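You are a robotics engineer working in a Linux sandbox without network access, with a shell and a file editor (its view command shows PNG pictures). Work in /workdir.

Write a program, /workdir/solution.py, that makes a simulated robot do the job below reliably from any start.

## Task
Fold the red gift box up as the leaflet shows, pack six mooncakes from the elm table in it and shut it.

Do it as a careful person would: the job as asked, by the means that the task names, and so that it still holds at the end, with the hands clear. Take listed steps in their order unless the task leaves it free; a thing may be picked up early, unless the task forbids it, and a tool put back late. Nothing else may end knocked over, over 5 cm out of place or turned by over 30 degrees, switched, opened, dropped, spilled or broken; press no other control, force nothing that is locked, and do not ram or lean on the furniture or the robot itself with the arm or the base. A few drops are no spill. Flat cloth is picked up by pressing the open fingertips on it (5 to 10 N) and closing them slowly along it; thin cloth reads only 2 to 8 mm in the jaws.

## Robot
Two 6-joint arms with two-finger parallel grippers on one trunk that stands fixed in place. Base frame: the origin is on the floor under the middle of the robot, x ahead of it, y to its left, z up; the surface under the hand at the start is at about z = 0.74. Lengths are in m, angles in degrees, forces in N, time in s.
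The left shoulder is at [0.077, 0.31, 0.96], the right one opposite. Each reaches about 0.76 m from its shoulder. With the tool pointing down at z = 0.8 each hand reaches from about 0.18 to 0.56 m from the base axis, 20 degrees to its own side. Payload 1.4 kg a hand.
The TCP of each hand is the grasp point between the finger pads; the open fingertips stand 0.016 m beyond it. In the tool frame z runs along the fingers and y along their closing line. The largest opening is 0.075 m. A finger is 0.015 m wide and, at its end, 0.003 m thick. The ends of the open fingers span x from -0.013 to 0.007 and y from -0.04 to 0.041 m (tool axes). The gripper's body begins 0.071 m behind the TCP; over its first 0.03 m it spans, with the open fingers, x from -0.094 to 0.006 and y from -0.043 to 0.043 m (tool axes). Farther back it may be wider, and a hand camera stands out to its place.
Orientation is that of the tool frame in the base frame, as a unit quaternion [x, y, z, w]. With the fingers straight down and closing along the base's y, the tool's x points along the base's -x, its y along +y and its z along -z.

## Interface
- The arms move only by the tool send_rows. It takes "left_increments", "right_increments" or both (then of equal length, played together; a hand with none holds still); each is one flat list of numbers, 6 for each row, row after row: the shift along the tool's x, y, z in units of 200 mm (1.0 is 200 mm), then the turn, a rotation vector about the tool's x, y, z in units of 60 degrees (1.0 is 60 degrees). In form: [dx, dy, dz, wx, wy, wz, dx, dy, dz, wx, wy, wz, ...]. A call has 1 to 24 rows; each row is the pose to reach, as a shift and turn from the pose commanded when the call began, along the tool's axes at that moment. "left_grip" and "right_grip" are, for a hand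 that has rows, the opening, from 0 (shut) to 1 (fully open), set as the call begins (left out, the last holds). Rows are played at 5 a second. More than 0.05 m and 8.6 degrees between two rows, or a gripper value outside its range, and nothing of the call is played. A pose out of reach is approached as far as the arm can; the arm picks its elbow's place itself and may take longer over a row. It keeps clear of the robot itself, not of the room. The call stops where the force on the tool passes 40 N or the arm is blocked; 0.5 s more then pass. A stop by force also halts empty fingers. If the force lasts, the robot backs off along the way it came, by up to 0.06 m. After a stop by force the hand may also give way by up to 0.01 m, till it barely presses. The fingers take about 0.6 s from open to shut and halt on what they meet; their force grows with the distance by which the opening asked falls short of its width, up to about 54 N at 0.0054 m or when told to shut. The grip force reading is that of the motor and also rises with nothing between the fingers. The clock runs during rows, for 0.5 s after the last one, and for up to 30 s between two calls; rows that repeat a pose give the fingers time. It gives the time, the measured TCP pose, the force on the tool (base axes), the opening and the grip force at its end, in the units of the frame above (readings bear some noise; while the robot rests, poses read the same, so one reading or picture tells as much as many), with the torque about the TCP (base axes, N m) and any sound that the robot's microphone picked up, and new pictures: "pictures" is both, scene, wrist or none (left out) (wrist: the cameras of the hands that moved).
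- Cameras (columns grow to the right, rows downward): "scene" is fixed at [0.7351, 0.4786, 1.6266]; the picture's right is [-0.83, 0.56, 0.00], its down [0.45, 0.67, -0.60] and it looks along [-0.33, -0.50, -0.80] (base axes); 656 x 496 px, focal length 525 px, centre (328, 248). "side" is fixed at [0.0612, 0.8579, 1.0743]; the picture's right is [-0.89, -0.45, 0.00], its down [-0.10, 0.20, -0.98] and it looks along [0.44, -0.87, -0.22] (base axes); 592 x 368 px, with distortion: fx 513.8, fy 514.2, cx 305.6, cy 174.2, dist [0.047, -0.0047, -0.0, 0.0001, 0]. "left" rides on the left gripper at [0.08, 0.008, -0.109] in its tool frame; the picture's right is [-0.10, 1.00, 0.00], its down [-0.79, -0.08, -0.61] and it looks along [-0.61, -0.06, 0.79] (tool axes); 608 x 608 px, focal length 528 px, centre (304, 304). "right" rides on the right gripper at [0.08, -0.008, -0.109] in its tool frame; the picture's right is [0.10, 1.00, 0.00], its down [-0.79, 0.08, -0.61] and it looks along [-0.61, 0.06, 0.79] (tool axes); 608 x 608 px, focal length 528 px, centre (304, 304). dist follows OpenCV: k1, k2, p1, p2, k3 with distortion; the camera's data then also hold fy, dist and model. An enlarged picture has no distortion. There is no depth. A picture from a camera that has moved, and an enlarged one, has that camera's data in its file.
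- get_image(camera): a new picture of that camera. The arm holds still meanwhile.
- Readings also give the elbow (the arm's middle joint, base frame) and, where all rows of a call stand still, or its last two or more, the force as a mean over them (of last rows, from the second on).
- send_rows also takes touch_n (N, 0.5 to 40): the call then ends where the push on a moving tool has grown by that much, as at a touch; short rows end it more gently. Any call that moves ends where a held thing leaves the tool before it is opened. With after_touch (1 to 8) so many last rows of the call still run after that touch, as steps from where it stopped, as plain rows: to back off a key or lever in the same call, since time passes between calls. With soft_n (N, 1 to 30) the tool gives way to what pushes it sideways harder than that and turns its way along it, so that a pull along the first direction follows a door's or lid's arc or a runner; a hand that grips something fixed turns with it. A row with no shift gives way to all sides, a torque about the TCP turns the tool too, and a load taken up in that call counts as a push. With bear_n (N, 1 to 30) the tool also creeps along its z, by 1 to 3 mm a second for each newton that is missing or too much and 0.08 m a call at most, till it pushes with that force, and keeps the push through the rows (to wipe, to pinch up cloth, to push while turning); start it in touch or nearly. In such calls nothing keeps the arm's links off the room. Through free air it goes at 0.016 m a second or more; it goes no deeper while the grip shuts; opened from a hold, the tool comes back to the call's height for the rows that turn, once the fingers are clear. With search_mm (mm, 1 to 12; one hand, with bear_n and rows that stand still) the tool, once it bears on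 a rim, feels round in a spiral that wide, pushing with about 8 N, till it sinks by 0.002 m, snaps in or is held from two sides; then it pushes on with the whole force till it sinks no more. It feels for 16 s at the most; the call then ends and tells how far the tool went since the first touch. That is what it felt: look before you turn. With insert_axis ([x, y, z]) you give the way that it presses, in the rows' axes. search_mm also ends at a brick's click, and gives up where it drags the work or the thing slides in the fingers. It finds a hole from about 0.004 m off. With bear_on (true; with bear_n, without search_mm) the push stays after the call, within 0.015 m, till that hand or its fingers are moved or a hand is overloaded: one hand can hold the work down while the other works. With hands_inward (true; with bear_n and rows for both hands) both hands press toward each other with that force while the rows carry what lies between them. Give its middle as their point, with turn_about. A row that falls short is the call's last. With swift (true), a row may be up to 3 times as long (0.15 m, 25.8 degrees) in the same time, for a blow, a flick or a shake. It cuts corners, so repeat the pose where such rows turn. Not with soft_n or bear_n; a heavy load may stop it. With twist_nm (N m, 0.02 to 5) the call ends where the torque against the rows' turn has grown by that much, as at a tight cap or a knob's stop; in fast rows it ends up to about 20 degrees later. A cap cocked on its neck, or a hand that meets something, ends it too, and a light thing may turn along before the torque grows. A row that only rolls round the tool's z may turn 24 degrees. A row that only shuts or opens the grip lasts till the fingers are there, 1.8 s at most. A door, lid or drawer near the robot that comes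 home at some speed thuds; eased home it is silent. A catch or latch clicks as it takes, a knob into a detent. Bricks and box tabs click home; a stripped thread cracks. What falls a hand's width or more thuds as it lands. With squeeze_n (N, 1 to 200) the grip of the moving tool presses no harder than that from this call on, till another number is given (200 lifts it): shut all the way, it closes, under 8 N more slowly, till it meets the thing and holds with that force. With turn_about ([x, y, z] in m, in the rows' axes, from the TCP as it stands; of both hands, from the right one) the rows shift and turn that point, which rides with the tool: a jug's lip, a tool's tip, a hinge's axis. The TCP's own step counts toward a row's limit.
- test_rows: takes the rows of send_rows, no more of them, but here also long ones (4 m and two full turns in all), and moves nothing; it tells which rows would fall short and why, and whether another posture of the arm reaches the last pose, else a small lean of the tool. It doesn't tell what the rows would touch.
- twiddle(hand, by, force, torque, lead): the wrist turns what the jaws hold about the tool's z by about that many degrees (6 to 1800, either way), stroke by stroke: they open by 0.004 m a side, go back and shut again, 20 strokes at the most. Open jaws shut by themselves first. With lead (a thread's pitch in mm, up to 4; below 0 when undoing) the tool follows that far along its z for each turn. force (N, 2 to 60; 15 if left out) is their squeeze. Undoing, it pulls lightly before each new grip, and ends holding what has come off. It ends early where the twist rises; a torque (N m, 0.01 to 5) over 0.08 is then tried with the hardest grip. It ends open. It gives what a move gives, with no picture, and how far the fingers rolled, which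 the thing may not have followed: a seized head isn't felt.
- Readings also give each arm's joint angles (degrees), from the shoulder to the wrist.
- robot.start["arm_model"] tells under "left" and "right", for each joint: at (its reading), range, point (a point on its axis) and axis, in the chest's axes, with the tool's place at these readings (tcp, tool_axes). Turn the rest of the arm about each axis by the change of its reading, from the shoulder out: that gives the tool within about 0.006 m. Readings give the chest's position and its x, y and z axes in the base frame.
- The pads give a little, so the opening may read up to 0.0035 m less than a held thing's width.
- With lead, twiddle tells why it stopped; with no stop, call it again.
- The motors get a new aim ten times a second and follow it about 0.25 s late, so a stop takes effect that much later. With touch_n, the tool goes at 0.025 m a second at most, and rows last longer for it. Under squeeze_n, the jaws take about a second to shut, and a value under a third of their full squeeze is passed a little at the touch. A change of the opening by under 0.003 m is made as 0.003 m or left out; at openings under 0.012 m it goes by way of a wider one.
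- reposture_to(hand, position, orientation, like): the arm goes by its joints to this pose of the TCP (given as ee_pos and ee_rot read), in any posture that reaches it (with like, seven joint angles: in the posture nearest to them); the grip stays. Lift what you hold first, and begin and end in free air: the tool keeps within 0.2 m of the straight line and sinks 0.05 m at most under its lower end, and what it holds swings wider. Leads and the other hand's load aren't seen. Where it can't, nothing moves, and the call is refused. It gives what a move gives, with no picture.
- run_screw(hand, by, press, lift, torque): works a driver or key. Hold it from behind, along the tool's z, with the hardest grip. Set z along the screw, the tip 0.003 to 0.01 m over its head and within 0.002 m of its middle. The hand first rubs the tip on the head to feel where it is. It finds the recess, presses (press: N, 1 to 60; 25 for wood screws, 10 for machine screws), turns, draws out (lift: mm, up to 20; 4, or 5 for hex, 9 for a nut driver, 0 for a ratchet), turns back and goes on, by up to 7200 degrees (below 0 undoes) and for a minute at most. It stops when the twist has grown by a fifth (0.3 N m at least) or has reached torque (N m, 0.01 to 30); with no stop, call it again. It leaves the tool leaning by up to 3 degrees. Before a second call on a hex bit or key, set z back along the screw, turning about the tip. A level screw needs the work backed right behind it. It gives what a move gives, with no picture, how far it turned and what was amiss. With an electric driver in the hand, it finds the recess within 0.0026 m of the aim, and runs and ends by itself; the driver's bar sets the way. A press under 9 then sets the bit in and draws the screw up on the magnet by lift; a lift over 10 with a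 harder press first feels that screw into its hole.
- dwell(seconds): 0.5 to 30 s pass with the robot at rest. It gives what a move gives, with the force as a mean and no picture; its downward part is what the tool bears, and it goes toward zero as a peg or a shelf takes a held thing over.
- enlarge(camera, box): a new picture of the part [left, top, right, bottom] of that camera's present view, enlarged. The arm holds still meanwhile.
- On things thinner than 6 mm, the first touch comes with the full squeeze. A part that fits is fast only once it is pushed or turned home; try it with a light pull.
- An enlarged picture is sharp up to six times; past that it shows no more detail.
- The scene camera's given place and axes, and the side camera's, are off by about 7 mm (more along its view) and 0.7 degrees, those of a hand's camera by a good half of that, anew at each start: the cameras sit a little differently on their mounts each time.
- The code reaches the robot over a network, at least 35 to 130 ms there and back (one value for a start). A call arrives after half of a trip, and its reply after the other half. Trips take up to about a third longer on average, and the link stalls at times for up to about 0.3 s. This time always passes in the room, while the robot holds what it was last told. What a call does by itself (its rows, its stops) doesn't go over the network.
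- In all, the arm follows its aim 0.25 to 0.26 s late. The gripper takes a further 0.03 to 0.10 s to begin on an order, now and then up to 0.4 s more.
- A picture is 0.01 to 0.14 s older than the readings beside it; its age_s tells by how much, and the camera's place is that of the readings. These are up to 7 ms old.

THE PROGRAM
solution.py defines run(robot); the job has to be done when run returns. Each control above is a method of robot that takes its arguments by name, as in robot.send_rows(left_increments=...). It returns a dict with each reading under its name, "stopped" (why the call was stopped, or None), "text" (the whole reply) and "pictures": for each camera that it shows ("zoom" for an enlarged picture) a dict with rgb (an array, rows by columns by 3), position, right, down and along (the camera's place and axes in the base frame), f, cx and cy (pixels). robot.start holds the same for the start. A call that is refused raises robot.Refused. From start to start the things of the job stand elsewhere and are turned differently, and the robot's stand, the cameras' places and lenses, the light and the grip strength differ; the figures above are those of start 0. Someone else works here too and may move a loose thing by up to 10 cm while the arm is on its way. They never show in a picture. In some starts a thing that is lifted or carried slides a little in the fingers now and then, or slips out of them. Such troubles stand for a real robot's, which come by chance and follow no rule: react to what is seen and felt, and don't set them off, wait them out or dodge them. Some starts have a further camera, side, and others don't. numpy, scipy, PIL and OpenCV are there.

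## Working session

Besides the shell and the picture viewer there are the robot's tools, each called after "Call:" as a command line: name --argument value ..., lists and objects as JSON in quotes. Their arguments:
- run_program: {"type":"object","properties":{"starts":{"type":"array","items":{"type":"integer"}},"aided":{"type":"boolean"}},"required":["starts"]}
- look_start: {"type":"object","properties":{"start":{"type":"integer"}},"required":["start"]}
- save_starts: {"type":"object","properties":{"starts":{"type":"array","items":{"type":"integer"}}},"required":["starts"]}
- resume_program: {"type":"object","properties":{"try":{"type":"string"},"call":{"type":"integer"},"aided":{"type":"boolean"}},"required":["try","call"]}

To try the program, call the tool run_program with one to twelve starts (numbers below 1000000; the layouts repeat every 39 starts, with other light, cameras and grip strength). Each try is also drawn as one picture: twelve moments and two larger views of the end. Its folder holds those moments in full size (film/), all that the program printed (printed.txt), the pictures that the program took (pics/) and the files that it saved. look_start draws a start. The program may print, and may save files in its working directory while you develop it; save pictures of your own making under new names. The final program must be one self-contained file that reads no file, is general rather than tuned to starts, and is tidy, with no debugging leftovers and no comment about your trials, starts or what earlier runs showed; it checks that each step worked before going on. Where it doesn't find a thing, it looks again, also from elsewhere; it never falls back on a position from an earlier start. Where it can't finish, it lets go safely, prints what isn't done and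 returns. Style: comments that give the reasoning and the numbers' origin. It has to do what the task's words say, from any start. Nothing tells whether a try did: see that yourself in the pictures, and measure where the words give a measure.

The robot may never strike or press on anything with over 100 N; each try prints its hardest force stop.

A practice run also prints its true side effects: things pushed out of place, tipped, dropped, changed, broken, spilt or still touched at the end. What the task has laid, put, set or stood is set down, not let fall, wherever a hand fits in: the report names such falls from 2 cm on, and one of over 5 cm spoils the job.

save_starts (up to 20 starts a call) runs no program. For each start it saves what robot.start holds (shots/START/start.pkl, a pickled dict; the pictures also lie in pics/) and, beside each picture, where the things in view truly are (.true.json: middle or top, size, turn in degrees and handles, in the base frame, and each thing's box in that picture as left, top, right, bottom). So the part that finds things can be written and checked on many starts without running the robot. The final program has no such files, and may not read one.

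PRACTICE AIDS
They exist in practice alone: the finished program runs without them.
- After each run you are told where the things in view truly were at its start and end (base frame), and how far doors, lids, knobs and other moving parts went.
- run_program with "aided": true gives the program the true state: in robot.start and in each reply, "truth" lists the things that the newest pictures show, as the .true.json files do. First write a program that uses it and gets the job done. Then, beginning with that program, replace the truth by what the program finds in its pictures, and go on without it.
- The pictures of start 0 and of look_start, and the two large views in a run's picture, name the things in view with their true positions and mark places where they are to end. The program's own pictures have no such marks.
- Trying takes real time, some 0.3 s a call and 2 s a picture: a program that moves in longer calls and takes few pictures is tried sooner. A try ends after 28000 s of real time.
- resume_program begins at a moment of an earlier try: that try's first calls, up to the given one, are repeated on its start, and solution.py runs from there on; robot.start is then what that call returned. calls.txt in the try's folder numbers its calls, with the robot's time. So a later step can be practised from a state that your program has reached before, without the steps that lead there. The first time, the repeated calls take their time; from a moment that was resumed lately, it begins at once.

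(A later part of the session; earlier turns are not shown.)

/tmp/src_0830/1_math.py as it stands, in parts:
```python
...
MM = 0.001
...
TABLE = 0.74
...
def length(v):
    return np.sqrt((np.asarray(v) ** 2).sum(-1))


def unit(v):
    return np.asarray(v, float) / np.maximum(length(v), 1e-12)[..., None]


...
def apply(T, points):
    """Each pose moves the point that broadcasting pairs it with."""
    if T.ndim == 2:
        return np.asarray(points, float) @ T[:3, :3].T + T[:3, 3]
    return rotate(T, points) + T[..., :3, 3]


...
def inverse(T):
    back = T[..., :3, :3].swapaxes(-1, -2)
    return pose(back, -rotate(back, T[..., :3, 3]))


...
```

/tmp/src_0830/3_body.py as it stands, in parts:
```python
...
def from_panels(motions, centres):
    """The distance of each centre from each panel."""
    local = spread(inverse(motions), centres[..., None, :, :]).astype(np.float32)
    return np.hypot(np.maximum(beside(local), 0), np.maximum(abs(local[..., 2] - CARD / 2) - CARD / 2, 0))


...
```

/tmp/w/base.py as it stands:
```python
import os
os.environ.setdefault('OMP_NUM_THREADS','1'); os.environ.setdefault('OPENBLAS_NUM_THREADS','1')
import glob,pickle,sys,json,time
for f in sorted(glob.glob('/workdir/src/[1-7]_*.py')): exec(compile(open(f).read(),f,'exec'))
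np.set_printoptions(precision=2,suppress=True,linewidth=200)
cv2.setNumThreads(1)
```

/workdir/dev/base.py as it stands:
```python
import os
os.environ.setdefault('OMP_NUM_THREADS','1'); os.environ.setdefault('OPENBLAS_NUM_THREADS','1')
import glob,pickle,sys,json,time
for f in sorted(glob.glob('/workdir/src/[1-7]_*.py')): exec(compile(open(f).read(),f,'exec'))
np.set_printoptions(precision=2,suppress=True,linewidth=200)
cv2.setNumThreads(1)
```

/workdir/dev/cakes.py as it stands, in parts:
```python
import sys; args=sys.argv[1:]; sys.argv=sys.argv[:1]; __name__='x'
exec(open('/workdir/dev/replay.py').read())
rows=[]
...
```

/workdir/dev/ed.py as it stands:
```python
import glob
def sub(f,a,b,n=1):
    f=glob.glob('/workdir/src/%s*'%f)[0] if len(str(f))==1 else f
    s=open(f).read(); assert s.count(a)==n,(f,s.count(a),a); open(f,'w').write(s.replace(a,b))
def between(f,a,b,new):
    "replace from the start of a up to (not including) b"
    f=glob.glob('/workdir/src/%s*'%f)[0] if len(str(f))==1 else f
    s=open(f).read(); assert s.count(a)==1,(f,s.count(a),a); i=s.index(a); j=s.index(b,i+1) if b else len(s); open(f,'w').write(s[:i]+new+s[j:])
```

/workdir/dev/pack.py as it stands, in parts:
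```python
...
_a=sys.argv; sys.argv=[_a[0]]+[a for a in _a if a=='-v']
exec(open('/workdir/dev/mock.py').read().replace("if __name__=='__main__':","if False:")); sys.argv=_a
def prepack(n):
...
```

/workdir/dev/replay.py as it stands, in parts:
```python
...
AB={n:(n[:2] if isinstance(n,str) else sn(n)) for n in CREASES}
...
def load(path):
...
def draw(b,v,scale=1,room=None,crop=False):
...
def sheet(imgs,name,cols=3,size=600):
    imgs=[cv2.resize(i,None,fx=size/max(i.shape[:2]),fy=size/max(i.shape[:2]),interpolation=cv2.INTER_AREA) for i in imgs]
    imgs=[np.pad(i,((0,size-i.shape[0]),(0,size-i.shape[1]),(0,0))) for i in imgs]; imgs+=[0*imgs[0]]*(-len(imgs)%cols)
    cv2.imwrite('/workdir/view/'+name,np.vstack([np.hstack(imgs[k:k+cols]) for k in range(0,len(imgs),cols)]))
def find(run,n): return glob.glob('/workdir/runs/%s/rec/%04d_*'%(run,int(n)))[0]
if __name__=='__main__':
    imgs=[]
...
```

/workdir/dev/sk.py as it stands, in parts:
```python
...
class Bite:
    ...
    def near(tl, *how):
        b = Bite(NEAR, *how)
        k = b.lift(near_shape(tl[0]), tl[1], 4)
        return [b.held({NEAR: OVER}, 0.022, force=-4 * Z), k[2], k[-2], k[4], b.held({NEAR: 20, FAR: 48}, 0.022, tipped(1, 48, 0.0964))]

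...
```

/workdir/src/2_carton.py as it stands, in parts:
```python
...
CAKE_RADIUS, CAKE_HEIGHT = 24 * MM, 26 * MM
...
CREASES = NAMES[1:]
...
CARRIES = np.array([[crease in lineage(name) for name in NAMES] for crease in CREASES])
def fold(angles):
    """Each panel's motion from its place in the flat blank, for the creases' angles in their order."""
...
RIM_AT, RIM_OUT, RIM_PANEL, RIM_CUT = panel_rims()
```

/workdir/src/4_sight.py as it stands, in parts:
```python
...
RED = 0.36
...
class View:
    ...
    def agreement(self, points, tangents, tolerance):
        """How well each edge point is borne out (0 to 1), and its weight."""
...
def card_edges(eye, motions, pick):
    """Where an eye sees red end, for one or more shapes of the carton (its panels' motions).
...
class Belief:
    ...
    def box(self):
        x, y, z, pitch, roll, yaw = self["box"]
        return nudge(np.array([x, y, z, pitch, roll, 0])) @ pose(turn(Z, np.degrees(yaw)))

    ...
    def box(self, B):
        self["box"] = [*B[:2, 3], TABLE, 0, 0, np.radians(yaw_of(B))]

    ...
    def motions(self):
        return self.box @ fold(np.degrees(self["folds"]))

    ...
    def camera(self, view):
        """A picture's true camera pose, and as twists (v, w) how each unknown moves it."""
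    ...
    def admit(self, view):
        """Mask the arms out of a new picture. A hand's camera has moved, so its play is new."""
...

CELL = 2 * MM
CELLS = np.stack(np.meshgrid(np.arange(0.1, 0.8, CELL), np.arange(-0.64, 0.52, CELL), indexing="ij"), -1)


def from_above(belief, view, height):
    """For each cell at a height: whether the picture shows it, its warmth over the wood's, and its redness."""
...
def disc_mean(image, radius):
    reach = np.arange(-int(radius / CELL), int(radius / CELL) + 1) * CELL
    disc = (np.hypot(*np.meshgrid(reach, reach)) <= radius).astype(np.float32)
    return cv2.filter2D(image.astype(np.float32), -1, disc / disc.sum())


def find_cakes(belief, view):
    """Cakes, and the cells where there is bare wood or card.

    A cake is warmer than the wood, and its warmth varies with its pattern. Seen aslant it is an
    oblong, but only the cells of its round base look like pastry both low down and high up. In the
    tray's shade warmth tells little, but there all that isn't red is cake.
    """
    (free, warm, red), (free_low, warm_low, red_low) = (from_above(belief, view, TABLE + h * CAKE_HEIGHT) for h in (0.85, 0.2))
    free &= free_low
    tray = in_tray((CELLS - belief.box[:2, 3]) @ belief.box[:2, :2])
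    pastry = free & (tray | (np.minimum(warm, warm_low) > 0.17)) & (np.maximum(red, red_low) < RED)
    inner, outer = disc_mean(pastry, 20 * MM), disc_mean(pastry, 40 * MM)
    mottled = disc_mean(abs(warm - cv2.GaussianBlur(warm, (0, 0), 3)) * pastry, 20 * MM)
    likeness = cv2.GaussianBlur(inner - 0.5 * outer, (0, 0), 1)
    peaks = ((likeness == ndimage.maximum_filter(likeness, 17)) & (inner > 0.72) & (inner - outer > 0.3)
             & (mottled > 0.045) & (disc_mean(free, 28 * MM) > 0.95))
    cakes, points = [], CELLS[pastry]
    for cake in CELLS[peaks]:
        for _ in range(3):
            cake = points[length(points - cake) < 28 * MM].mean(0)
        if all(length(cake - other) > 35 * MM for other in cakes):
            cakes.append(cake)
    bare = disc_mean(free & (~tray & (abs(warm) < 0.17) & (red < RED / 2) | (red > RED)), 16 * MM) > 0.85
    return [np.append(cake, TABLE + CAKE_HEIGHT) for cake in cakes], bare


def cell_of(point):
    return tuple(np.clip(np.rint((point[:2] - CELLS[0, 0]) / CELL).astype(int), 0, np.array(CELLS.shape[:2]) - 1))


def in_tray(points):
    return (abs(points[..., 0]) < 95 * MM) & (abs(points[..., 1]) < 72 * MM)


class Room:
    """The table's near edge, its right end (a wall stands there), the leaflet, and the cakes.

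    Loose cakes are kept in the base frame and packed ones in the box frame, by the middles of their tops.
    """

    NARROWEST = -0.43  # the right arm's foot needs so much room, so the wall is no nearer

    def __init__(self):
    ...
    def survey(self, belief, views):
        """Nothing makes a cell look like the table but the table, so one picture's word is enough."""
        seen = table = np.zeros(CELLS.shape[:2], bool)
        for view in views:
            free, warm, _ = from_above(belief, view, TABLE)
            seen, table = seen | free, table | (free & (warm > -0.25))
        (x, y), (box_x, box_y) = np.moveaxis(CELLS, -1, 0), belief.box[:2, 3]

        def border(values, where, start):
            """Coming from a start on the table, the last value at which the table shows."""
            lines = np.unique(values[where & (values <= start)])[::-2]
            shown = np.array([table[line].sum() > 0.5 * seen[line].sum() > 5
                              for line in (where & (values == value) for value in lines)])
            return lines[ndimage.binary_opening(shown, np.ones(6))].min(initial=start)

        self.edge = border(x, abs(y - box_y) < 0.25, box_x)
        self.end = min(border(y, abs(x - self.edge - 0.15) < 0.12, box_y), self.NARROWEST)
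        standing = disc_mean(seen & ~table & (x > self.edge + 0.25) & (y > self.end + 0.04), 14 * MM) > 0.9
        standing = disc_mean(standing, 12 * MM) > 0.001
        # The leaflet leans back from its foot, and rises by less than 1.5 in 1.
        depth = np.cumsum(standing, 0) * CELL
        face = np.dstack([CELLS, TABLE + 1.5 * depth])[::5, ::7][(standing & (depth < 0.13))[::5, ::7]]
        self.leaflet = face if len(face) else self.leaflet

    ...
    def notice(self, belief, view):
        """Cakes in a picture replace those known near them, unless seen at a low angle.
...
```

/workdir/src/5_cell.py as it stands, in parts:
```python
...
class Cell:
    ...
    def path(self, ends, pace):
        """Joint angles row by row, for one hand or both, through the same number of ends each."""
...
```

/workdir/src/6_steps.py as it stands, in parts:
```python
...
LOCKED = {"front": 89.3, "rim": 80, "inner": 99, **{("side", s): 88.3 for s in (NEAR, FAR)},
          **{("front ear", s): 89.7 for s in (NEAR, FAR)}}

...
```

```bash
cd /workdir; cat > /tmp/amb.py <<'E'
import sys
_a=sys.argv; sys.argv=['x']
exec(open('/workdir/dev/replay.py').read().replace("if __name__=='__main__':","if False:"))
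import os
for run in _a[1:]:
  for f in sorted(glob.glob('/workdir/runs/%s/rec/*_look.pkl'%run)):
    d,views,b0,b,room=load(f); views=views[-3:]
    for v in views:
        x=b.x.copy(),b.P.copy(); b.admit(v); b.x,b.P=x
    T=views[-1].raw['truth']['now']; out=[]
    cams=[b.camera(v)[0] for v in views]; ang=np.degrees(b['folds'])
    for name in CREASES:
        if name in ('front','rim','inner','back','lid') : continue
        k=CREASES.index(name); pick=np.flatnonzero(CARRIES[k][RIM_PANEL]); tries=np.arange(-20,116,2.5)
        shapes=np.tile(ang,(len(tries),1)); shapes[:,k]=tries; m=b.box@fold(shapes); tot=0
        for v,c in zip(views,cams):
            _,p,t,sh=card_edges(c[:3,3],m,pick); val,w=v.agreement(apply(inverse(c),p),t@c[:3,:3],.002)
            tot=tot+((val-.4)*w*sh).sum(1)
        tr=T.get(name,0); near=abs(tries-tr)<7; far=abs(tries-tr)>22
        if not near.any(): continue
        adv=tot[far].max()-tot[near].max()
        if adv>-3 and not (name[0]=='front ear' and T.get('rim',0)+T.get('inner',0)>150): out.append('%s true %.0f(%.0f) alt %.0f adv %.0f'%(AB[name],tr,tot[near].max(),tries[far][tot[far].argmax()],adv))
    if out: print(run[-2:],os.path.basename(f)[:4],d['task'],'; '.join(out))
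E
(python3 /tmp/amb.py 098_start91 098_start80 098_start82 098_start112 > /tmp/a1.txt & python3 /tmp/amb.py 098_start84 098_start88 098_start89 098_start87 > /tmp/a2.txt; wait); cat /tmp/a1.txt /tmp/a2.txt | cut -c1-200 | head -90
```

```text
91 0047 RaiseSides fl true -0(-13) alt 32 adv 25; wF true 1(5) alt 25 adv 0
91 0079 ('side', -1) fl true -0(11) alt 92 adv -1
91 0087 MoveCake fl true -0(12) alt 92 adv -2
91 0110 Carry fl true -0(0) alt 102 adv 11
91 0126 ('back ear', 1) fl true -0(1) alt 102 adv 11
91 0142 ('back ear', -1) fl true -0(3) alt 102 adv 8
91 0310 ('wing', -1) wF true 86(8) alt -10 adv 5
91 0325 ('wing', -1) wF true 86(10) alt -12 adv 7
91 0340 ('wing', -1) wF true 86(8) alt -12 adv 5
91 0355 ('wing', -1) wF true 86(11) alt -10 adv 3
91 0370 ('wing', -1) wF true 86(10) alt -10 adv 5
80 0236 RollFront feN true 87(-2) alt 110 adv 2
80 0287 RollFront feN true 86(-1) alt 110 adv 0
80 0325 RollFront feN true 87(-2) alt 110 adv 2
80 0357 RollFront feN true 87(-1) alt 8 adv 1; feF true 89(-7) alt 58 adv 4; beN true 86(3) alt 0 adv -1
80 0398 RollFront feN true 86(-3) alt 0 adv 0; feF true 89(-7) alt 48 adv 5; beN true 86(5) alt 0 adv -3
82 0534 ShutLid fl true 90(0) alt 65 adv 15; beN true 89(-0) alt 115 adv -0; beF true 89(-1) alt 115 adv 0; wN true 87(1) alt 62 adv -1; wF true 87(1) alt 110 adv -1
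82 0543 PressLid fl true 84(0) alt 108 adv 0; beN true 89(0) alt 115 adv -1; beF true 89(0) alt 60 adv -0; wN true 87(0) alt 65 adv 2; wF true 87(0) alt 110 adv 0
12 0269 RollFront feN true 87(-3) alt 110 adv 0; beF true 86(-1) alt 38 adv -1
12 0302 RollFront feN true 87(-4) alt 110 adv 1; beF true 86(-0) alt 30 adv -2
12 0342 RollFront feN true 87(-6) alt 110 adv 4; feF true 87(1) alt 110 adv -2; beF true 86(-1) alt 30 adv -1
12 0374 RollFront feN true 87(-4) alt -8 adv 1; feF true 87(1) alt 110 adv -3; beF true 86(-1) alt 28 adv -1
12 0385 Carry feN true 87(-6) alt 62 adv 0; feF true 87(-4) alt 112 adv -0; beF true 86(-0) alt 40 adv -1
12 0434 RollFront feN true 86(-7) alt 110 adv 1; feF true 87(-11) alt 48 adv 5; beF true 86(0) alt 28 adv -2
84 0257 LockFront fl true 0(-25) alt 115 adv 19; beN true 86(-9) alt 0 adv 17; beF true 86(-12) alt 0 adv 18; wN true 0(-4) alt 70 adv 6
84 0278 LockFront fl true 0(-25) alt 115 adv 20; feN true 86(-8) alt 112 adv 7; feF true 87(-9) alt 115 adv 4; beN true 86(-9) alt -2 adv 16; beF true 86(-11) alt 0 adv 19; wN true 0(-5) alt 70 adv 7
84 0436 ('wing', 1) beN true 87(4) alt 10 adv -2
84 0589 ShutLid fl true 90(0) alt 112 adv 0; sF true 89(5) alt 112 adv -3; beN true 89(3) alt 112 adv 0; beF true 89(-1) alt 65 adv 1; wN true 87(1) alt 110 adv -1; wF true 87(0) alt 110 adv 0
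84 0598 PressLid fl true 86(0) alt 62 adv 13; beN true 89(3) alt 112 adv -2; beF true 89(1) alt 65 adv -1; wN true 87(0) alt 110 adv 0; wF true 87(0) alt 110 adv 0
88 0077 RaiseSides fl true 0(-0) alt 22 adv 7
88 0255 RollFront feF true 90(-5) alt 60 adv -1
88 0568 ShutLid fl true 90(0) alt 112 adv 0; beN true 89(-0) alt 65 adv 2; beF true 89(1) alt 115 adv 0; wN true 87(0) alt 110 adv -0
88 0577 PressLid fl true 86(0) alt 55 adv 31; beN true 89(2) alt 112 adv -2; beF true 89(2) alt 112 adv -1
89 0047 RaiseSides fl true -0(3) alt 22 adv 3
89 0060 ('side', 1) fl true -0(6) alt 85 adv -1
89 0493 ShutLid fl true 90(0) alt 50 adv 0; beN true 89(-0) alt 112 adv -0; beF true 89(-0) alt 112 adv -0; wN true 87(0) alt 110 adv 0; wF true 86(2) alt 62 adv 0
89 0502 PressLid fl true 85(0) alt 52 adv 16; beN true 89(-1) alt 115 adv -0; beF true 89(-1) alt 115 adv 0; wN true 87(0) alt 110 adv 0; wF true 87(0) alt 110 adv 0
87 0079 RaiseSides fl true 0(-12) alt 22 adv 23
87 0355 RollFront feF true 89(-1) alt 65 adv -0
87 0418 RollFront feF true 89(1) alt 65 adv -2
87 0483 RollFront feF true 89(-2) alt 65 adv -0
87 0547 RollFront feF true 89(2) alt 65 adv -3
```

```bash
cd /workdir; ls runs/098_start112/rec | head -12 | tr '\n' ' '; cat > /tmp/ck2.py <<'E'
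import sys
_a=sys.argv; sys.argv=['x']
exec(open('/workdir/dev/replay.py').read().replace("if __name__=='__main__':","if False:"))
d,views,b0,b1,room=load(find(_a[1],_a[2])); imgs=[]
print(len(views),room.edge,np.round(room.loose,3)); print(np.round(views[0].raw['truth']['cakes'],3))
for v in views:
    x=b1.x.copy(),b1.P.copy(); b1.admit(v); b1.x,b1.P=x
    f,bare=find_cakes(b1,v); print(v.raw['name'],np.round(f,3)[:,:2].tolist() if f else '')
    imgs.append(draw(b1,v,1,room))
sheet(imgs,'a.png',4,380)
E
python3 /tmp/ck2.py 098_start112 20; ls runs/098_start112/pics | head -60 | tr '\n' ' '
```

```text
0020_calibrate.pkl 0028_glance.pkl 0030_glance.pkl 0053_look.pkl 0061_glance.pkl 0072_look.pkl 0080_glance.pkl 0097_look.pkl 0105_glance.pkl 0107_glance.pkl 0119_look.pkl 0121_glance.pkl 11 0.17000000000000007 [[ 0.33  0.31  0.77]
 [ 0.46  0.28  0.77]
 [ 0.47 -0.27  0.77]
 [ 0.33 -0.34  0.77]]
[[ 0.46  0.28  0.75]
 [ 0.47 -0.28  0.75]
 [ 0.21  0.23  0.75]
 [ 0.33 -0.34  0.75]
 [ 0.34  0.31  0.75]
 [ 0.23 -0.18  0.75]]
scene [[0.334, 0.314], [0.455, 0.28], [0.511, 0.5]]
left [[0.469, -0.272]]
right [[0.457, 0.275]]
scene [[0.455, 0.28]]
left [[0.328, -0.34], [0.468, -0.27]]
left 
left [[0.327, -0.348], [0.466, -0.269]]
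right [[0.454, 0.274]]
right 
right 
scene [[0.455, 0.28]]
000_left.json 000_left.png 000_right.json 000_right.png 000_scene.json 000_scene.png 000_side.json 000_side.png 003_scene.json 003_scene.png 004_left.json 004_left.png 005_right.json 005_right.png 006_zoom.json 006_zoom.png 009_left.json 009_left.png 012_left.json 012_left.png 014_left.json 014_left.png 018_right.json 018_right.png 021_right.json 021_right.png 023_right.json 023_right.png 026_zoom.json 026_zoom.png 029_right.json 029_right.png 030_scene.json 030_scene.png 032_left.json 032_left.png 033_scene.json 033_scene.png 035_left.json 035_left.png 038_right.json 038_right.png 066_zoom.json 066_zoom.png 067_left.json 067_left.png 068_right.json 068_right.png 070_right.json 070_right.png 071_scene.json 071_scene.png 073_left.json 073_left.png 074_scene.json 074_scene.png 076_left.json 076_left.png 088_zoom.json 088_zoom.png 
```

View /workdir/view/a.png

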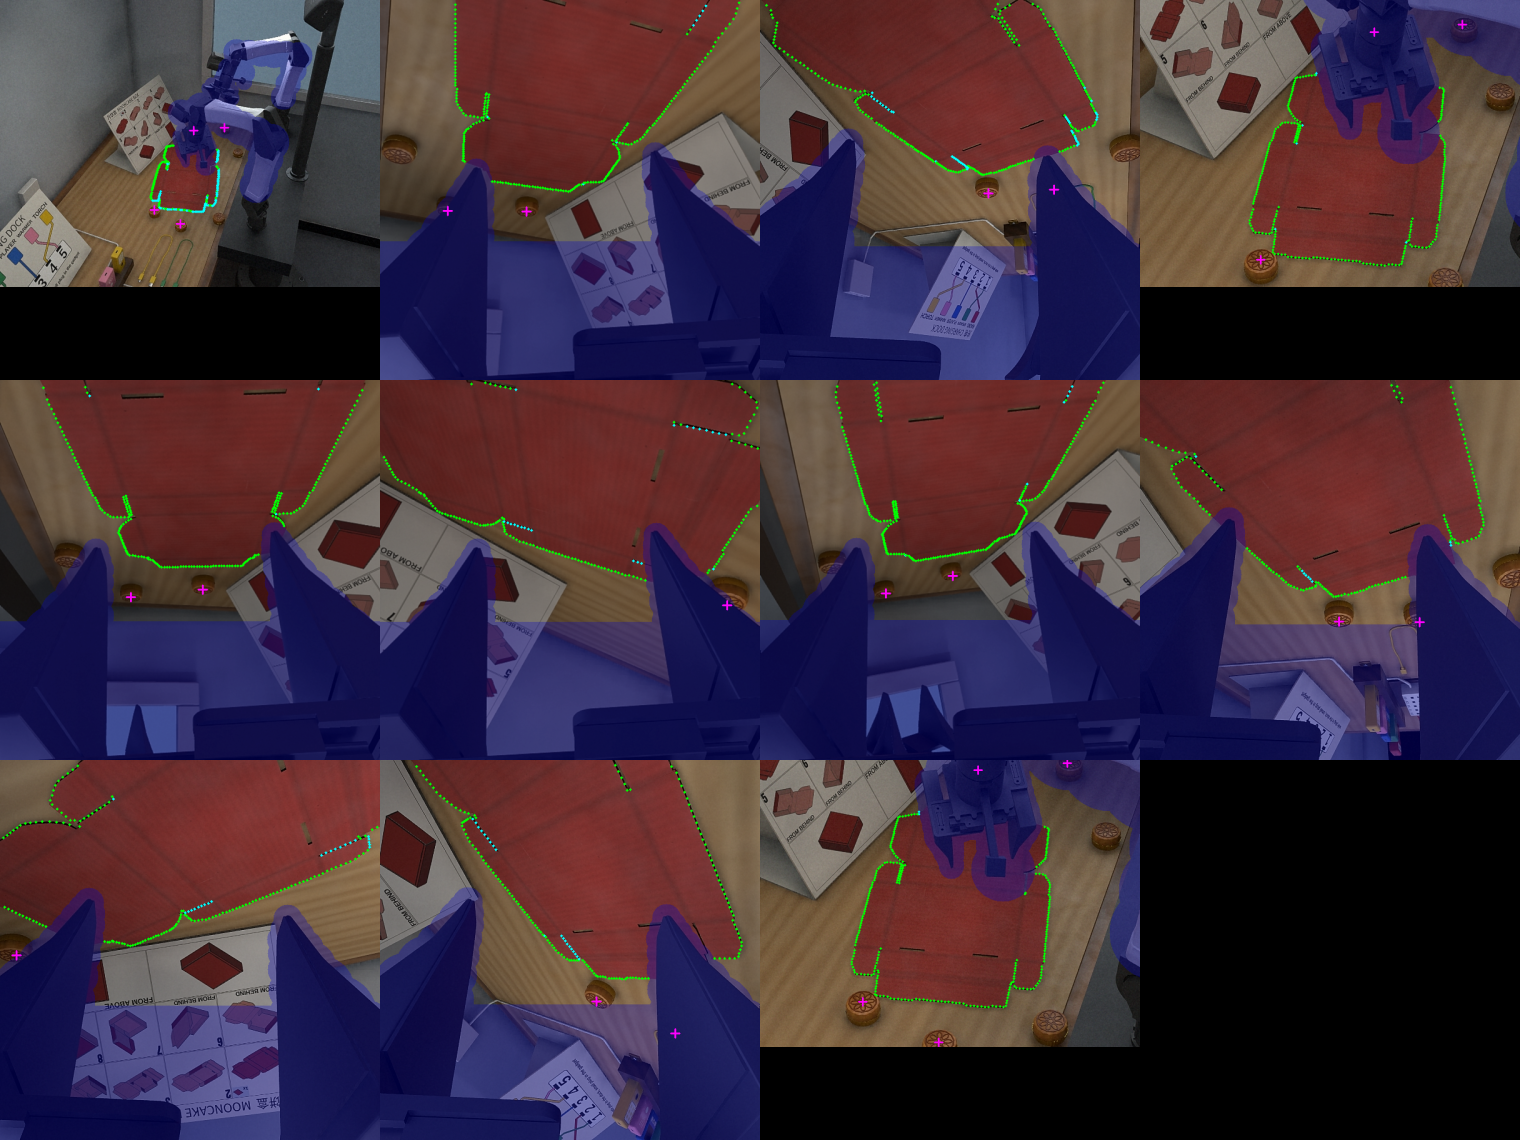

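```bash
cd /workdir; sed -n 1,36p src/4_sight.py; cat > /tmp/ck3.py <<'E'
import sys
_a=sys.argv; sys.argv=['x']
exec(open('/workdir/dev/replay.py').read().replace("if __name__=='__main__':","if False:"))
d,views,b0,b,room=load(find(_a[1],_a[2])); imgs=[]
T=np.reshape(views[0].raw['truth']['cakes'],(-1,3))
for v in views:
    x=b.x.copy(),b.P.copy(); b.admit(v); b.x,b.P=x
    (free, warm, red), (free_low, warm_low, red_low) = (from_above(b, v, TABLE + h * CAKE_HEIGHT) for h in (0.85, 0.2))
    free &= free_low
    pastry = free & ((np.minimum(warm, warm_low) > 0.17)) & (np.maximum(red, red_low) < RED)
    inner, outer = disc_mean(pastry, 20 * MM), disc_mean(pastry, 40 * MM)
    mottled = disc_mean(abs(warm - cv2.GaussianBlur(warm, (0, 0), 3)) * pastry, 20 * MM); fr=disc_mean(free,28*MM)
    wm=disc_mean(warm,20*MM); ring=(disc_mean(warm,45*MM)*45**2-disc_mean(warm,33*MM)*33**2)/(45**2-33**2)
    for c in T:
        i,j=cell_of(c); w=np.s_[i-6:i+7,j-6:j+7]; k=np.unravel_index(wm[w].argmax(),(13,13)); k=(i-6+k[0],j-6+k[1])
        if fr[k]>.8: print(v.raw['name'],c[:2].round(2),'free %.2f inner %.2f outer %.2f mott %.3f warm %.2f ring %.2f'%(fr[k],inner[k],outer[k],mottled[k],wm[k],ring[k]))
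    imgs.append(cv2.cvtColor((np.clip(warm*200+80,0,255)*free).astype(np.uint8),cv2.COLOR_GRAY2BGR))
sheet([imgs[k] for k in (0,1,10)],'a.png',3,500)
E
python3 /tmp/ck3.py 098_start112 20
```

```text
# ------------------------------------------------------------------------------------------------
# Pictures. Redness, log(R B / G^2), is about 0.8 on the card's faces in any light, and within 0.15
# of zero on wood, on grey things and on the card's cut edges. Warmth, log(R / B), is about 0.5 on
# wood, twice that on pastry, and about zero on the leaflet, the walls and the floor.

RED = 0.36
APEX = np.array([4.8, 2.0, 16.0]) * MM  # a shut finger's top as its camera sees it, in the tool frame
DIRECTIONS = 12


def sample(image, pixels):
    """An image's values at any array of pixels; zero outside it."""
    where = np.moveaxis(pixels, -1, 0)[::-1]
    return ndimage.map_coordinates(image, where, order=1, output=np.float32)


class View:
    """A picture with its pinhole model. Camera poses have x to the right, y down and z along."""

    def __init__(self, picture, hands, name):
        self.rgb, self.f = picture["rgb"], picture["f"]
        self.hands = [copy.copy(hand) for hand in hands.values()]
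        self.hand = next((hand for hand in self.hands if hand.side == name), None)
        # Pixel centres lie at whole numbers in the array, at halves in the camera's data.
        self.centre = np.array([picture["cx"], picture["cy"]]) - 0.5
        self.size = np.array(self.rgb.shape[1::-1])
        axes = np.column_stack([picture[key] for key in ("right", "down", "along")])
        self.given = pose(Rotation.from_matrix(axes).as_matrix(), picture["position"])
        self.mount = inverse(self.hand.read) @ self.given if self.hand else None
        r, g, b = np.log(cv2.GaussianBlur(self.rgb.astype(np.float32), (0, 0), 0.8) + 6).transpose(2, 0, 1)
        self.red, self.warm, self.bright = r + b - 2 * g, r - b, r
        self.free = np.ones(self.red.shape, np.uint8)

    def pixels(self, local):
scene [0.46 0.28] free 1.00 inner 0.76 outer 0.37 mott 0.066 warm 0.58 ring 0.04
scene [0.21 0.23] free 1.00 inner 0.47 outer 0.14 mott 0.051 warm 0.37 ring -0.26
scene [0.34 0.31] free 1.00 inner 0.78 outer 0.33 mott 0.066 warm 0.52 ring -0.05
scene [ 0.23 -0.18] free 1.00 inner 0.23 outer 0.06 mott 0.029 warm 0.24 ring -0.20
left [ 0.47 -0.28] free 1.00 inner 0.99 outer 0.48 mott 0.087 warm 0.73 ring 0.31
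left [ 0.23 -0.18] free 0.96 inner 0.56 outer 0.24 mott 0.079 warm 0.47 ring -0.10
right [0.46 0.28] free 1.00 inner 0.94 outer 0.43 mott 0.100 warm 0.53 ring 0.23
right [0.21 0.23] free 0.94 inner 0.70 outer 0.31 mott 0.083 warm 0.46 ring -0.06
scene [0.46 0.28] free 0.86 inner 0.74 outer 0.37 mott 0.104 warm 0.63 ring -0.06
scene [ 0.23 -0.18] free 1.00 inner 0.33 outer 0.11 mott 0.064 warm 0.34 ring -0.24
left [ 0.47 -0.28] free 1.00 inner 1.00 outer 0.49 mott 0.078 warm 0.65 ring 0.31
left [ 0.33 -0.34] free 1.00 inner 1.00 outer 0.46 mott 0.081 warm 0.53 ring 0.26
left [ 0.47 -0.28] free 1.00 inner 1.00 outer 0.53 mott 0.074 warm 0.71 ring 0.36
left [ 0.33 -0.34] free 0.86 inner 0.97 outer 0.49 mott 0.071 warm 0.58 ring 0.26
right [0.46 0.28] free 1.00 inner 0.94 outer 0.36 mott 0.112 warm 0.55 ring 0.17
right [0.21 0.23] free 0.88 inner 0.51 outer 0.20 mott 0.086 warm 0.41 ring -0.16
right [0.46 0.28] free 0.91 inner 0.98 outer 0.37 mott 0.109 warm 0.55 ring 0.23
scene [0.46 0.28] free 1.00 inner 0.73 outer 0.36 mott 0.103 warm 0.64 ring 0.06
scene [0.21 0.23] free 0.82 inner 0.41 outer 0.14 mott 0.065 warm 0.37 ring -0.34
scene [ 0.23 -0.18] free 1.00 inner 0.32 outer 0.10 mott 0.057 warm 0.32 ring -0.17
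```

View /workdir/view/a.png

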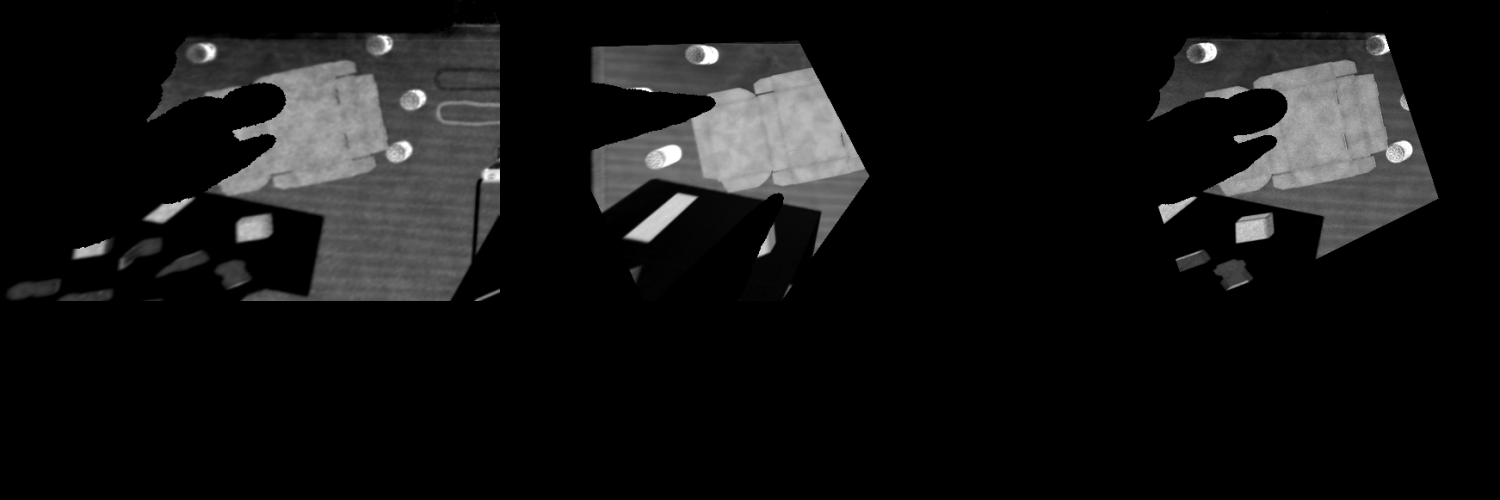

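```bash
cd /workdir; ls -d runs/09*/rec | wc -l; ls runs/*/rec/*calibrate* | sed 's/runs\///; s/\/rec.*//' | tr '\n' ' '; cp -r src /tmp/src_0935
cat > /tmp/e1.py <<'E'
import sys; sys.path.insert(0,'/workdir/dev')
from ed import *
sub(4,'''def find_cakes(belief, view):''','''def over_wood(free, warm, red):
    """Warmth over that of the wood close by: the window's light makes parts of the table cooler."""
    wood = free & (red < RED / 2) & (warm > COOLEST)
    for _ in range(3):
        total, count = (cv2.GaussianBlur(np.float32(values * wood), (0, 0), 25 * MM / CELL) for values in (warm, 1))
        level = total / (count + 0.02)
        wood &= warm < level + 0.12
    return warm - level


def find_cakes(belief, view):''')
sub(4,'''    free &= free_low
''','''    warm, warm_low, free = over_wood(free, warm, red), over_wood(free_low, warm_low, red_low), free & free_low
''')
sub(4,'''CELL = 2 * MM
''','''CELL = 2 * MM
COOLEST = -0.33  # of wood, against its usual warmth; grey things are at about -0.55
''')
E
python3 /tmp/e1.py
cat > /tmp/ck4.py <<'E'
import sys
_a=sys.argv; sys.argv=['x']
exec(open('/workdir/dev/replay.py').read().replace("if __name__=='__main__':","if False:"))
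import os
new=over_wood; S={0:[0,0,0,[]],1:[0,0,0,[]]}
files=sorted(glob.glob('/workdir/runs/09[5-8]*/rec/*_calibrate.pkl'))+sorted(glob.glob('/workdir/runs/098*/rec/*_look.pkl'))[::5]
for f in files[int(_a[1])::2]:
    try: d,views,b0,b,room=load(f)
    except Exception as e: continue
    if 'look' in f: views=views[-3:]
    for v in views:
        T=np.reshape(v.raw['truth']['cakes'],(-1,3))
        x=b.x.copy(),b.P.copy(); b.admit(v); b.x,b.P=x; eye=b.camera(v)[0][:3,3]
        for m in (0,1):
            over_wood=new if m else (lambda f,w,r:w)
            F,bare=find_cakes(b,v)
            F=[c for c in F if c[0]>room.edge+.015 and room.end<c[1]<.42 and from_panels(b.motions(), c + np.outer(np.arange(0, 0.25, 0.006), unit(eye - c))).min()>.002 and (unit(eye-c)[2]>.55 or not in_tray(apply(inverse(b.box),c)))]
            for c in F:
                e=length(T[:,:2]-c[:2]).min() if len(T) else 1
                if e<.025: S[m][0]+=1; S[m][3].append(e)
                else: S[m][1]+=1; print('false',m,f[14:],v.raw['name'],c[:2].round(3),len(T))
            S[m][2]+=sum(bare[cell_of(t)] and from_panels(b.motions(), t+.013*Z + np.outer(np.arange(0, 0.25, 0.006), unit(eye - t))).min()>.016 for t in T)
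for m in S: print(m,'found',S[m][0],'false',S[m][1],'wrongly bare',S[m][2],'err',np.mean(S[m][3]).round(4),np.percentile(S[m][3],95).round(4))
E
(python3 /tmp/ck4.py 0 > /tmp/a1.txt 2>&1 & python3 /tmp/ck4.py 1 > /tmp/a2.txt 2>&1; wait); cat /tmp/a1.txt /tmp/a2.txt | cut -c1-200 | head -60
```

```text
44
091_start23 091_start3 091_start30 091_start32 091_start35 091_start4 092_start0 092_start12 092_start18 092_start23 092_start30 092_start32 092_start35 092_start7 093_start12 093_start18 093_start20 093_start23 093_start30 093_start32 093_start35 093_start7 095_start40 095_start42 095_start43 095_start47 095_start51 095_start54 095_start60 095_start66 095_start73 095_start75 098_start112 098_start79 098_start80 098_start82 098_start83 098_start84 098_start87 098_start88 098_start89 098_start91 false 0 095_start43/rec/0020_calibrate.pkl left [ 0.23 -0.  ] 6
false 1 095_start43/rec/0020_calibrate.pkl left [ 0.23 -0.  ] 6
false 0 095_start43/rec/0020_calibrate.pkl right [ 0.23 -0.  ] 6
false 1 095_start43/rec/0020_calibrate.pkl right [ 0.23 -0.  ] 6
false 0 098_start82/rec/0509_look.pkl left [0.31 0.04] 6
false 1 098_start82/rec/0509_look.pkl left [0.31 0.04] 6
0 found 351 false 3 wrongly bare 3 err 0.0077 0.0161
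1 found 359 false 3 wrongly bare 0 err 0.0076 0.0158
false 0 095_start54/rec/0021_calibrate.pkl left [ 0.42 -0.41] 6
false 0 095_start54/rec/0021_calibrate.pkl left [ 0.51 -0.31] 6
false 0 095_start54/rec/0021_calibrate.pkl left [ 0.54 -0.38] 6
false 1 095_start54/rec/0021_calibrate.pkl left [ 0.42 -0.41] 6
false 1 095_start54/rec/0021_calibrate.pkl left [ 0.51 -0.31] 6
false 1 095_start54/rec/0021_calibrate.pkl left [ 0.54 -0.38] 6
false 0 098_start82/rec/0020_calibrate.pkl left [ 0.23 -0.  ] 6
false 1 098_start82/rec/0020_calibrate.pkl left [ 0.23 -0.  ] 6
0 found 375 false 4 wrongly bare 1 err 0.007 0.0148
1 found 379 false 4 wrongly bare 1 err 0.0071 0.0148
```

```bash
cd /workdir; python3 /tmp/ck2.py 098_start112 20 | tail -11; cat > /tmp/ck5.py <<'E'
import sys
_a=sys.argv; sys.argv=['x']
exec(open('/workdir/dev/replay.py').read().replace("if __name__=='__main__':","if False:"))
import inspect
src=open('/workdir/src/4_sight.py').read(); src=src[src.index('class Room'):].replace('class Room','class Room2').replace('warm > -0.25','warm > COOLEST'); exec(src)
for f in sorted(glob.glob('/workdir/runs/09[5-8]*/rec/*_calibrate.pkl')):
    d,views,b0,b,room=load(f)
    for v in views:
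        x=b.x.copy(),b.P.copy(); b.admit(v); b.x,b.P=x
    r1,r2=Room(),Room2(); r1.survey(b,views); r2.survey(b,views)
    for v in views: r2.notice(b,v)
    T=np.reshape(views[-1].raw['truth']['cakes'],(-1,3)); L=np.reshape(r2.loose,(-1,3))
    print(f[14:27],'edge %.3f %.3f end %.3f %.3f leaflet'%(r1.edge,r2.edge,r1.end,r2.end),len(r1.leaflet),len(r2.leaflet),'cakes',len(room.loose),len(L),'off',(cdist(L[:,:2],T[:,:2]).min(1)*1000).round())
E
python3 /tmp/ck5.py
```

```text
scene [[0.206, 0.238], [0.334, 0.314], [0.455, 0.28], [0.511, 0.5]]
left [[0.224, -0.18], [0.469, -0.274]]
right [[0.458, 0.276]]
scene [[0.455, 0.28]]
left [[0.328, -0.337], [0.468, -0.271]]
left 
left [[0.466, -0.273]]
right [[0.454, 0.273]]
right 
right 
scene [[0.455, 0.28]]
095_start40/r edge 0.320 0.316 end -0.430 -0.430 leaflet 18 15 cakes 5 5 off [6. 5. 4. 5. 4.]
095_start42/r edge 0.166 0.166 end -0.528 -0.528 leaflet 379 367 cakes 6 6 off [1. 0. 2. 0. 1. 7.]
095_start43/r edge 0.166 0.166 end -0.530 -0.534 leaflet 258 242 cakes 6 6 off [2. 3. 2. 2. 3. 3.]
095_start47/r edge 0.320 0.320 end -0.430 -0.430 leaflet 138 122 cakes 6 6 off [7. 7. 3. 4. 6. 8.]
095_start51/r edge 0.344 0.344 end -0.432 -0.432 leaflet 23 18 cakes 5 6 off [ 9.  5.  3. 10.  5. 10.]
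095_start54/r edge 0.246 0.246 end -0.576 -0.576 leaflet 177 168 cakes 6 6 off [5. 4. 5. 6. 4. 5.]
095_start60/r edge 0.264 0.264 end -0.472 -0.476 leaflet 95 87 cakes 6 6 off [5. 7. 4. 7. 7. 5.]
095_start66/r edge 0.272 0.272 end -0.482 -0.486 leaflet 103 85 cakes 6 6 off [5. 2. 2. 2. 5. 6.]
095_start73/r edge 0.166 0.162 end -0.478 -0.482 leaflet 264 255 cakes 4 4 off [7. 7. 8. 5.]
095_start75/r edge 0.304 0.300 end -0.430 -0.430 leaflet 131 127 cakes 6 6 off [ 9.  9. 11. 11.  9. 11.]
098_start112/ edge 0.170 0.170 end -0.478 -0.482 leaflet 305 282 cakes 4 6 off [5. 7. 5. 8. 6. 9.]
098_start79/r edge 0.318 0.318 end -0.430 -0.430 leaflet 14 12 cakes 6 6 off [5. 6. 4. 5. 5. 5.]
098_start80/r edge 0.260 0.260 end -0.524 -0.524 leaflet 159 150 cakes 6 6 off [ 9.  8. 11.  9. 14. 12.]
098_start82/r edge 0.166 0.102 end -0.528 -0.528 leaflet 267 262 cakes 6 6 off [1. 3. 3. 2. 4. 3.]
098_start83/r edge 0.318 0.318 end -0.480 -0.484 leaflet 57 52 cakes 6 6 off [3. 3. 3. 3. 3. 1.]
098_start84/r edge 0.274 0.274 end -0.478 -0.482 leaflet 101 90 cakes 6 6 off [9. 8. 7. 6. 6. 7.]
098_start87/r edge 0.262 0.262 end -0.474 -0.478 leaflet 170 164 cakes 6 6 off [ 6.  7.  7. 10. 10. 10.]
098_start88/r edge 0.268 0.268 end -0.482 -0.486 leaflet 158 143 cakes 6 6 off [5. 4. 3. 3. 3. 3.]
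098_start89/r edge 0.314 0.310 end -0.524 -0.528 leaflet 161 154 cakes 6 6 off [3. 1. 2. 3. 2. 0.]
098_start91/r edge 0.214 0.214 end -0.472 -0.476 leaflet 282 275 cakes 6 6 off [6. 6. 7. 7. 6. 3.]
```

```bash
cd /workdir; sed -i 's/^    free &= free_low$/    warm, warm_low, free = over_wood(free, warm, red), over_wood(free_low, warm_low, red_low), free \& free_low/; s/imgs.append(cv2.cvtColor.*/imgs.append(cv2.resize(np.dstack([pastry*255*1.,np.clip(warm*200+80,0,255)*free,(np.maximum(red,red_low)>RED)*255*free]).astype(np.uint8)[20:120,170:460],None,fx=3,fy=3))/; s/^sheet.*/cv2.imwrite("\/workdir\/view\/a.png",np.vstack([imgs[k] for k in (0,1,10)]))/' /tmp/ck3.py; python3 /tmp/ck3.py 098_start112 20 | grep "0.2[13]"
```

```text
scene [0.21 0.23] free 1.00 inner 0.77 outer 0.28 mott 0.080 warm 0.48 ring -0.13
scene [ 0.23 -0.18] free 1.00 inner 0.50 outer 0.18 mott 0.059 warm 0.39 ring -0.04
left [ 0.23 -0.18] free 0.96 inner 0.69 outer 0.30 mott 0.089 warm 0.51 ring -0.04
right [0.46 0.28] free 1.00 inner 0.90 outer 0.41 mott 0.093 warm 0.50 ring 0.21
right [0.21 0.23] free 0.94 inner 0.79 outer 0.36 mott 0.092 warm 0.50 ring -0.02
scene [ 0.23 -0.18] free 1.00 inner 0.56 outer 0.21 mott 0.093 warm 0.48 ring -0.09
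left [ 0.47 -0.28] free 1.00 inner 1.00 outer 0.46 mott 0.078 warm 0.56 ring 0.23
right [0.21 0.23] free 0.88 inner 0.54 outer 0.21 mott 0.089 warm 0.44 ring -0.13
scene [0.21 0.23] free 0.82 inner 0.53 outer 0.20 mott 0.077 warm 0.47 ring -0.22
scene [ 0.23 -0.18] free 1.00 inner 0.55 outer 0.21 mott 0.087 warm 0.47 ring -0.02
```

View /workdir/view/a.png

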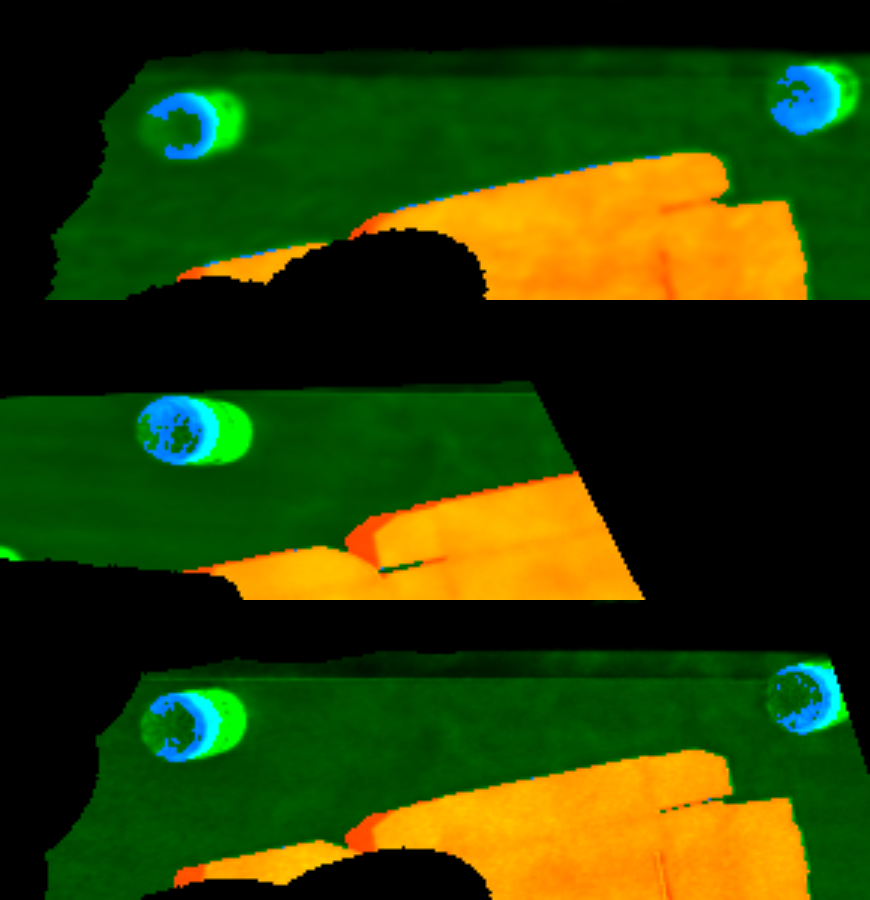

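```bash
cd /workdir; cat > /tmp/e2.py <<'E'
import sys; sys.path.insert(0,'/workdir/dev')
from ed import *
sub(4,'''    pastry = free & (tray | (np.minimum(warm, warm_low) > 0.17)) & (np.maximum(red, red_low) < RED)
''','''    plain = free & (np.maximum(red, red_low) < RED)
    pastry = plain & (np.minimum(warm, warm_low) > THR)
    # A sheen can make a cake's top as cool as the wood, so holes are closed.
    pastry = plain & (tray | (disc_mean(disc_mean(pastry, CLO) > 0.01, CLO) > 0.99))
''')
E
python3 /tmp/e2.py
cat > /tmp/ck4.py <<'E'
import sys
_a=sys.argv; sys.argv=['x']
exec(open('/workdir/dev/replay.py').read().replace("if __name__=='__main__':","if False:"))
import os
V=[(.17,.002),(.17,.01),(.12,.006),(.12,.01),(.12,.014),(.09,.01)]; S={m:[0,0,0,[],0] for m in V}
files=sorted(glob.glob('/workdir/runs/09[5-8]*/rec/*_calibrate.pkl'))+sorted(glob.glob('/workdir/runs/098*/rec/*_look.pkl'))[::6]
for f in files[int(_a[1])::2]:
    try: d,views,b0,b,room=load(f)
    except Exception as e: continue
    if 'look' in f: views=views[-3:]
    for v in views:
        T=np.reshape(v.raw['truth']['cakes'],(-1,3))
        x=b.x.copy(),b.P.copy(); b.admit(v); b.x,b.P=x; eye=b.camera(v)[0][:3,3]
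        for m in V:
            THR,CLO=m
            F,bare=find_cakes(b,v)
            F=[c for c in F if c[0]>room.edge+.015 and room.end<c[1]<.42 and from_panels(b.motions(), c + np.outer(np.arange(0, 0.25, 0.006), unit(eye - c))).min()>.002 and (unit(eye-c)[2]>.55 or not in_tray(apply(inverse(b.box),c)))]
            for c in F:
                e=length(T[:,:2]-c[:2]).min() if len(T) else 1
                if e<.025: S[m][0]+=1; S[m][3].append(e); S[m][4]+='start112' in f or 'start73' in f
                else:
                    S[m][1]+=1
                    if not('start43' in f or 'start54' in f or 'start82' in f): print('false',m,f[14:],v.raw['name'],c[:2].round(3),len(T))
for m in S: print(m,'found',S[m][0],S[m][4],'false',S[m][1],'err',np.mean(S[m][3]).round(4),np.percentile(S[m][3],95).round(4))
E
(python3 /tmp/ck4.py 0 > /tmp/a1.txt 2>&1 & python3 /tmp/ck4.py 1 > /tmp/a2.txt 2>&1; wait); cat /tmp/a1.txt /tmp/a2.txt | cut -c1-200 | head -60
```

```text
(0.17, 0.002) found 324 34 false 2 err 0.0074 0.0161
(0.17, 0.01) found 333 37 false 2 err 0.0074 0.0161
(0.12, 0.006) found 338 41 false 2 err 0.0076 0.0159
(0.12, 0.01) found 339 42 false 2 err 0.0076 0.0162
(0.12, 0.014) found 337 41 false 2 err 0.0075 0.0162
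(0.09, 0.01) found 342 45 false 2 err 0.0077 0.0161
(0.17, 0.002) found 366 5 false 5 err 0.0069 0.0142
(0.17, 0.01) found 372 6 false 5 err 0.0069 0.0144
(0.12, 0.006) found 374 6 false 4 err 0.0071 0.0144
(0.12, 0.01) found 372 6 false 4 err 0.0071 0.0145
(0.12, 0.014) found 371 6 false 5 err 0.007 0.0145
(0.09, 0.01) found 372 6 false 4 err 0.0072 0.0145
```

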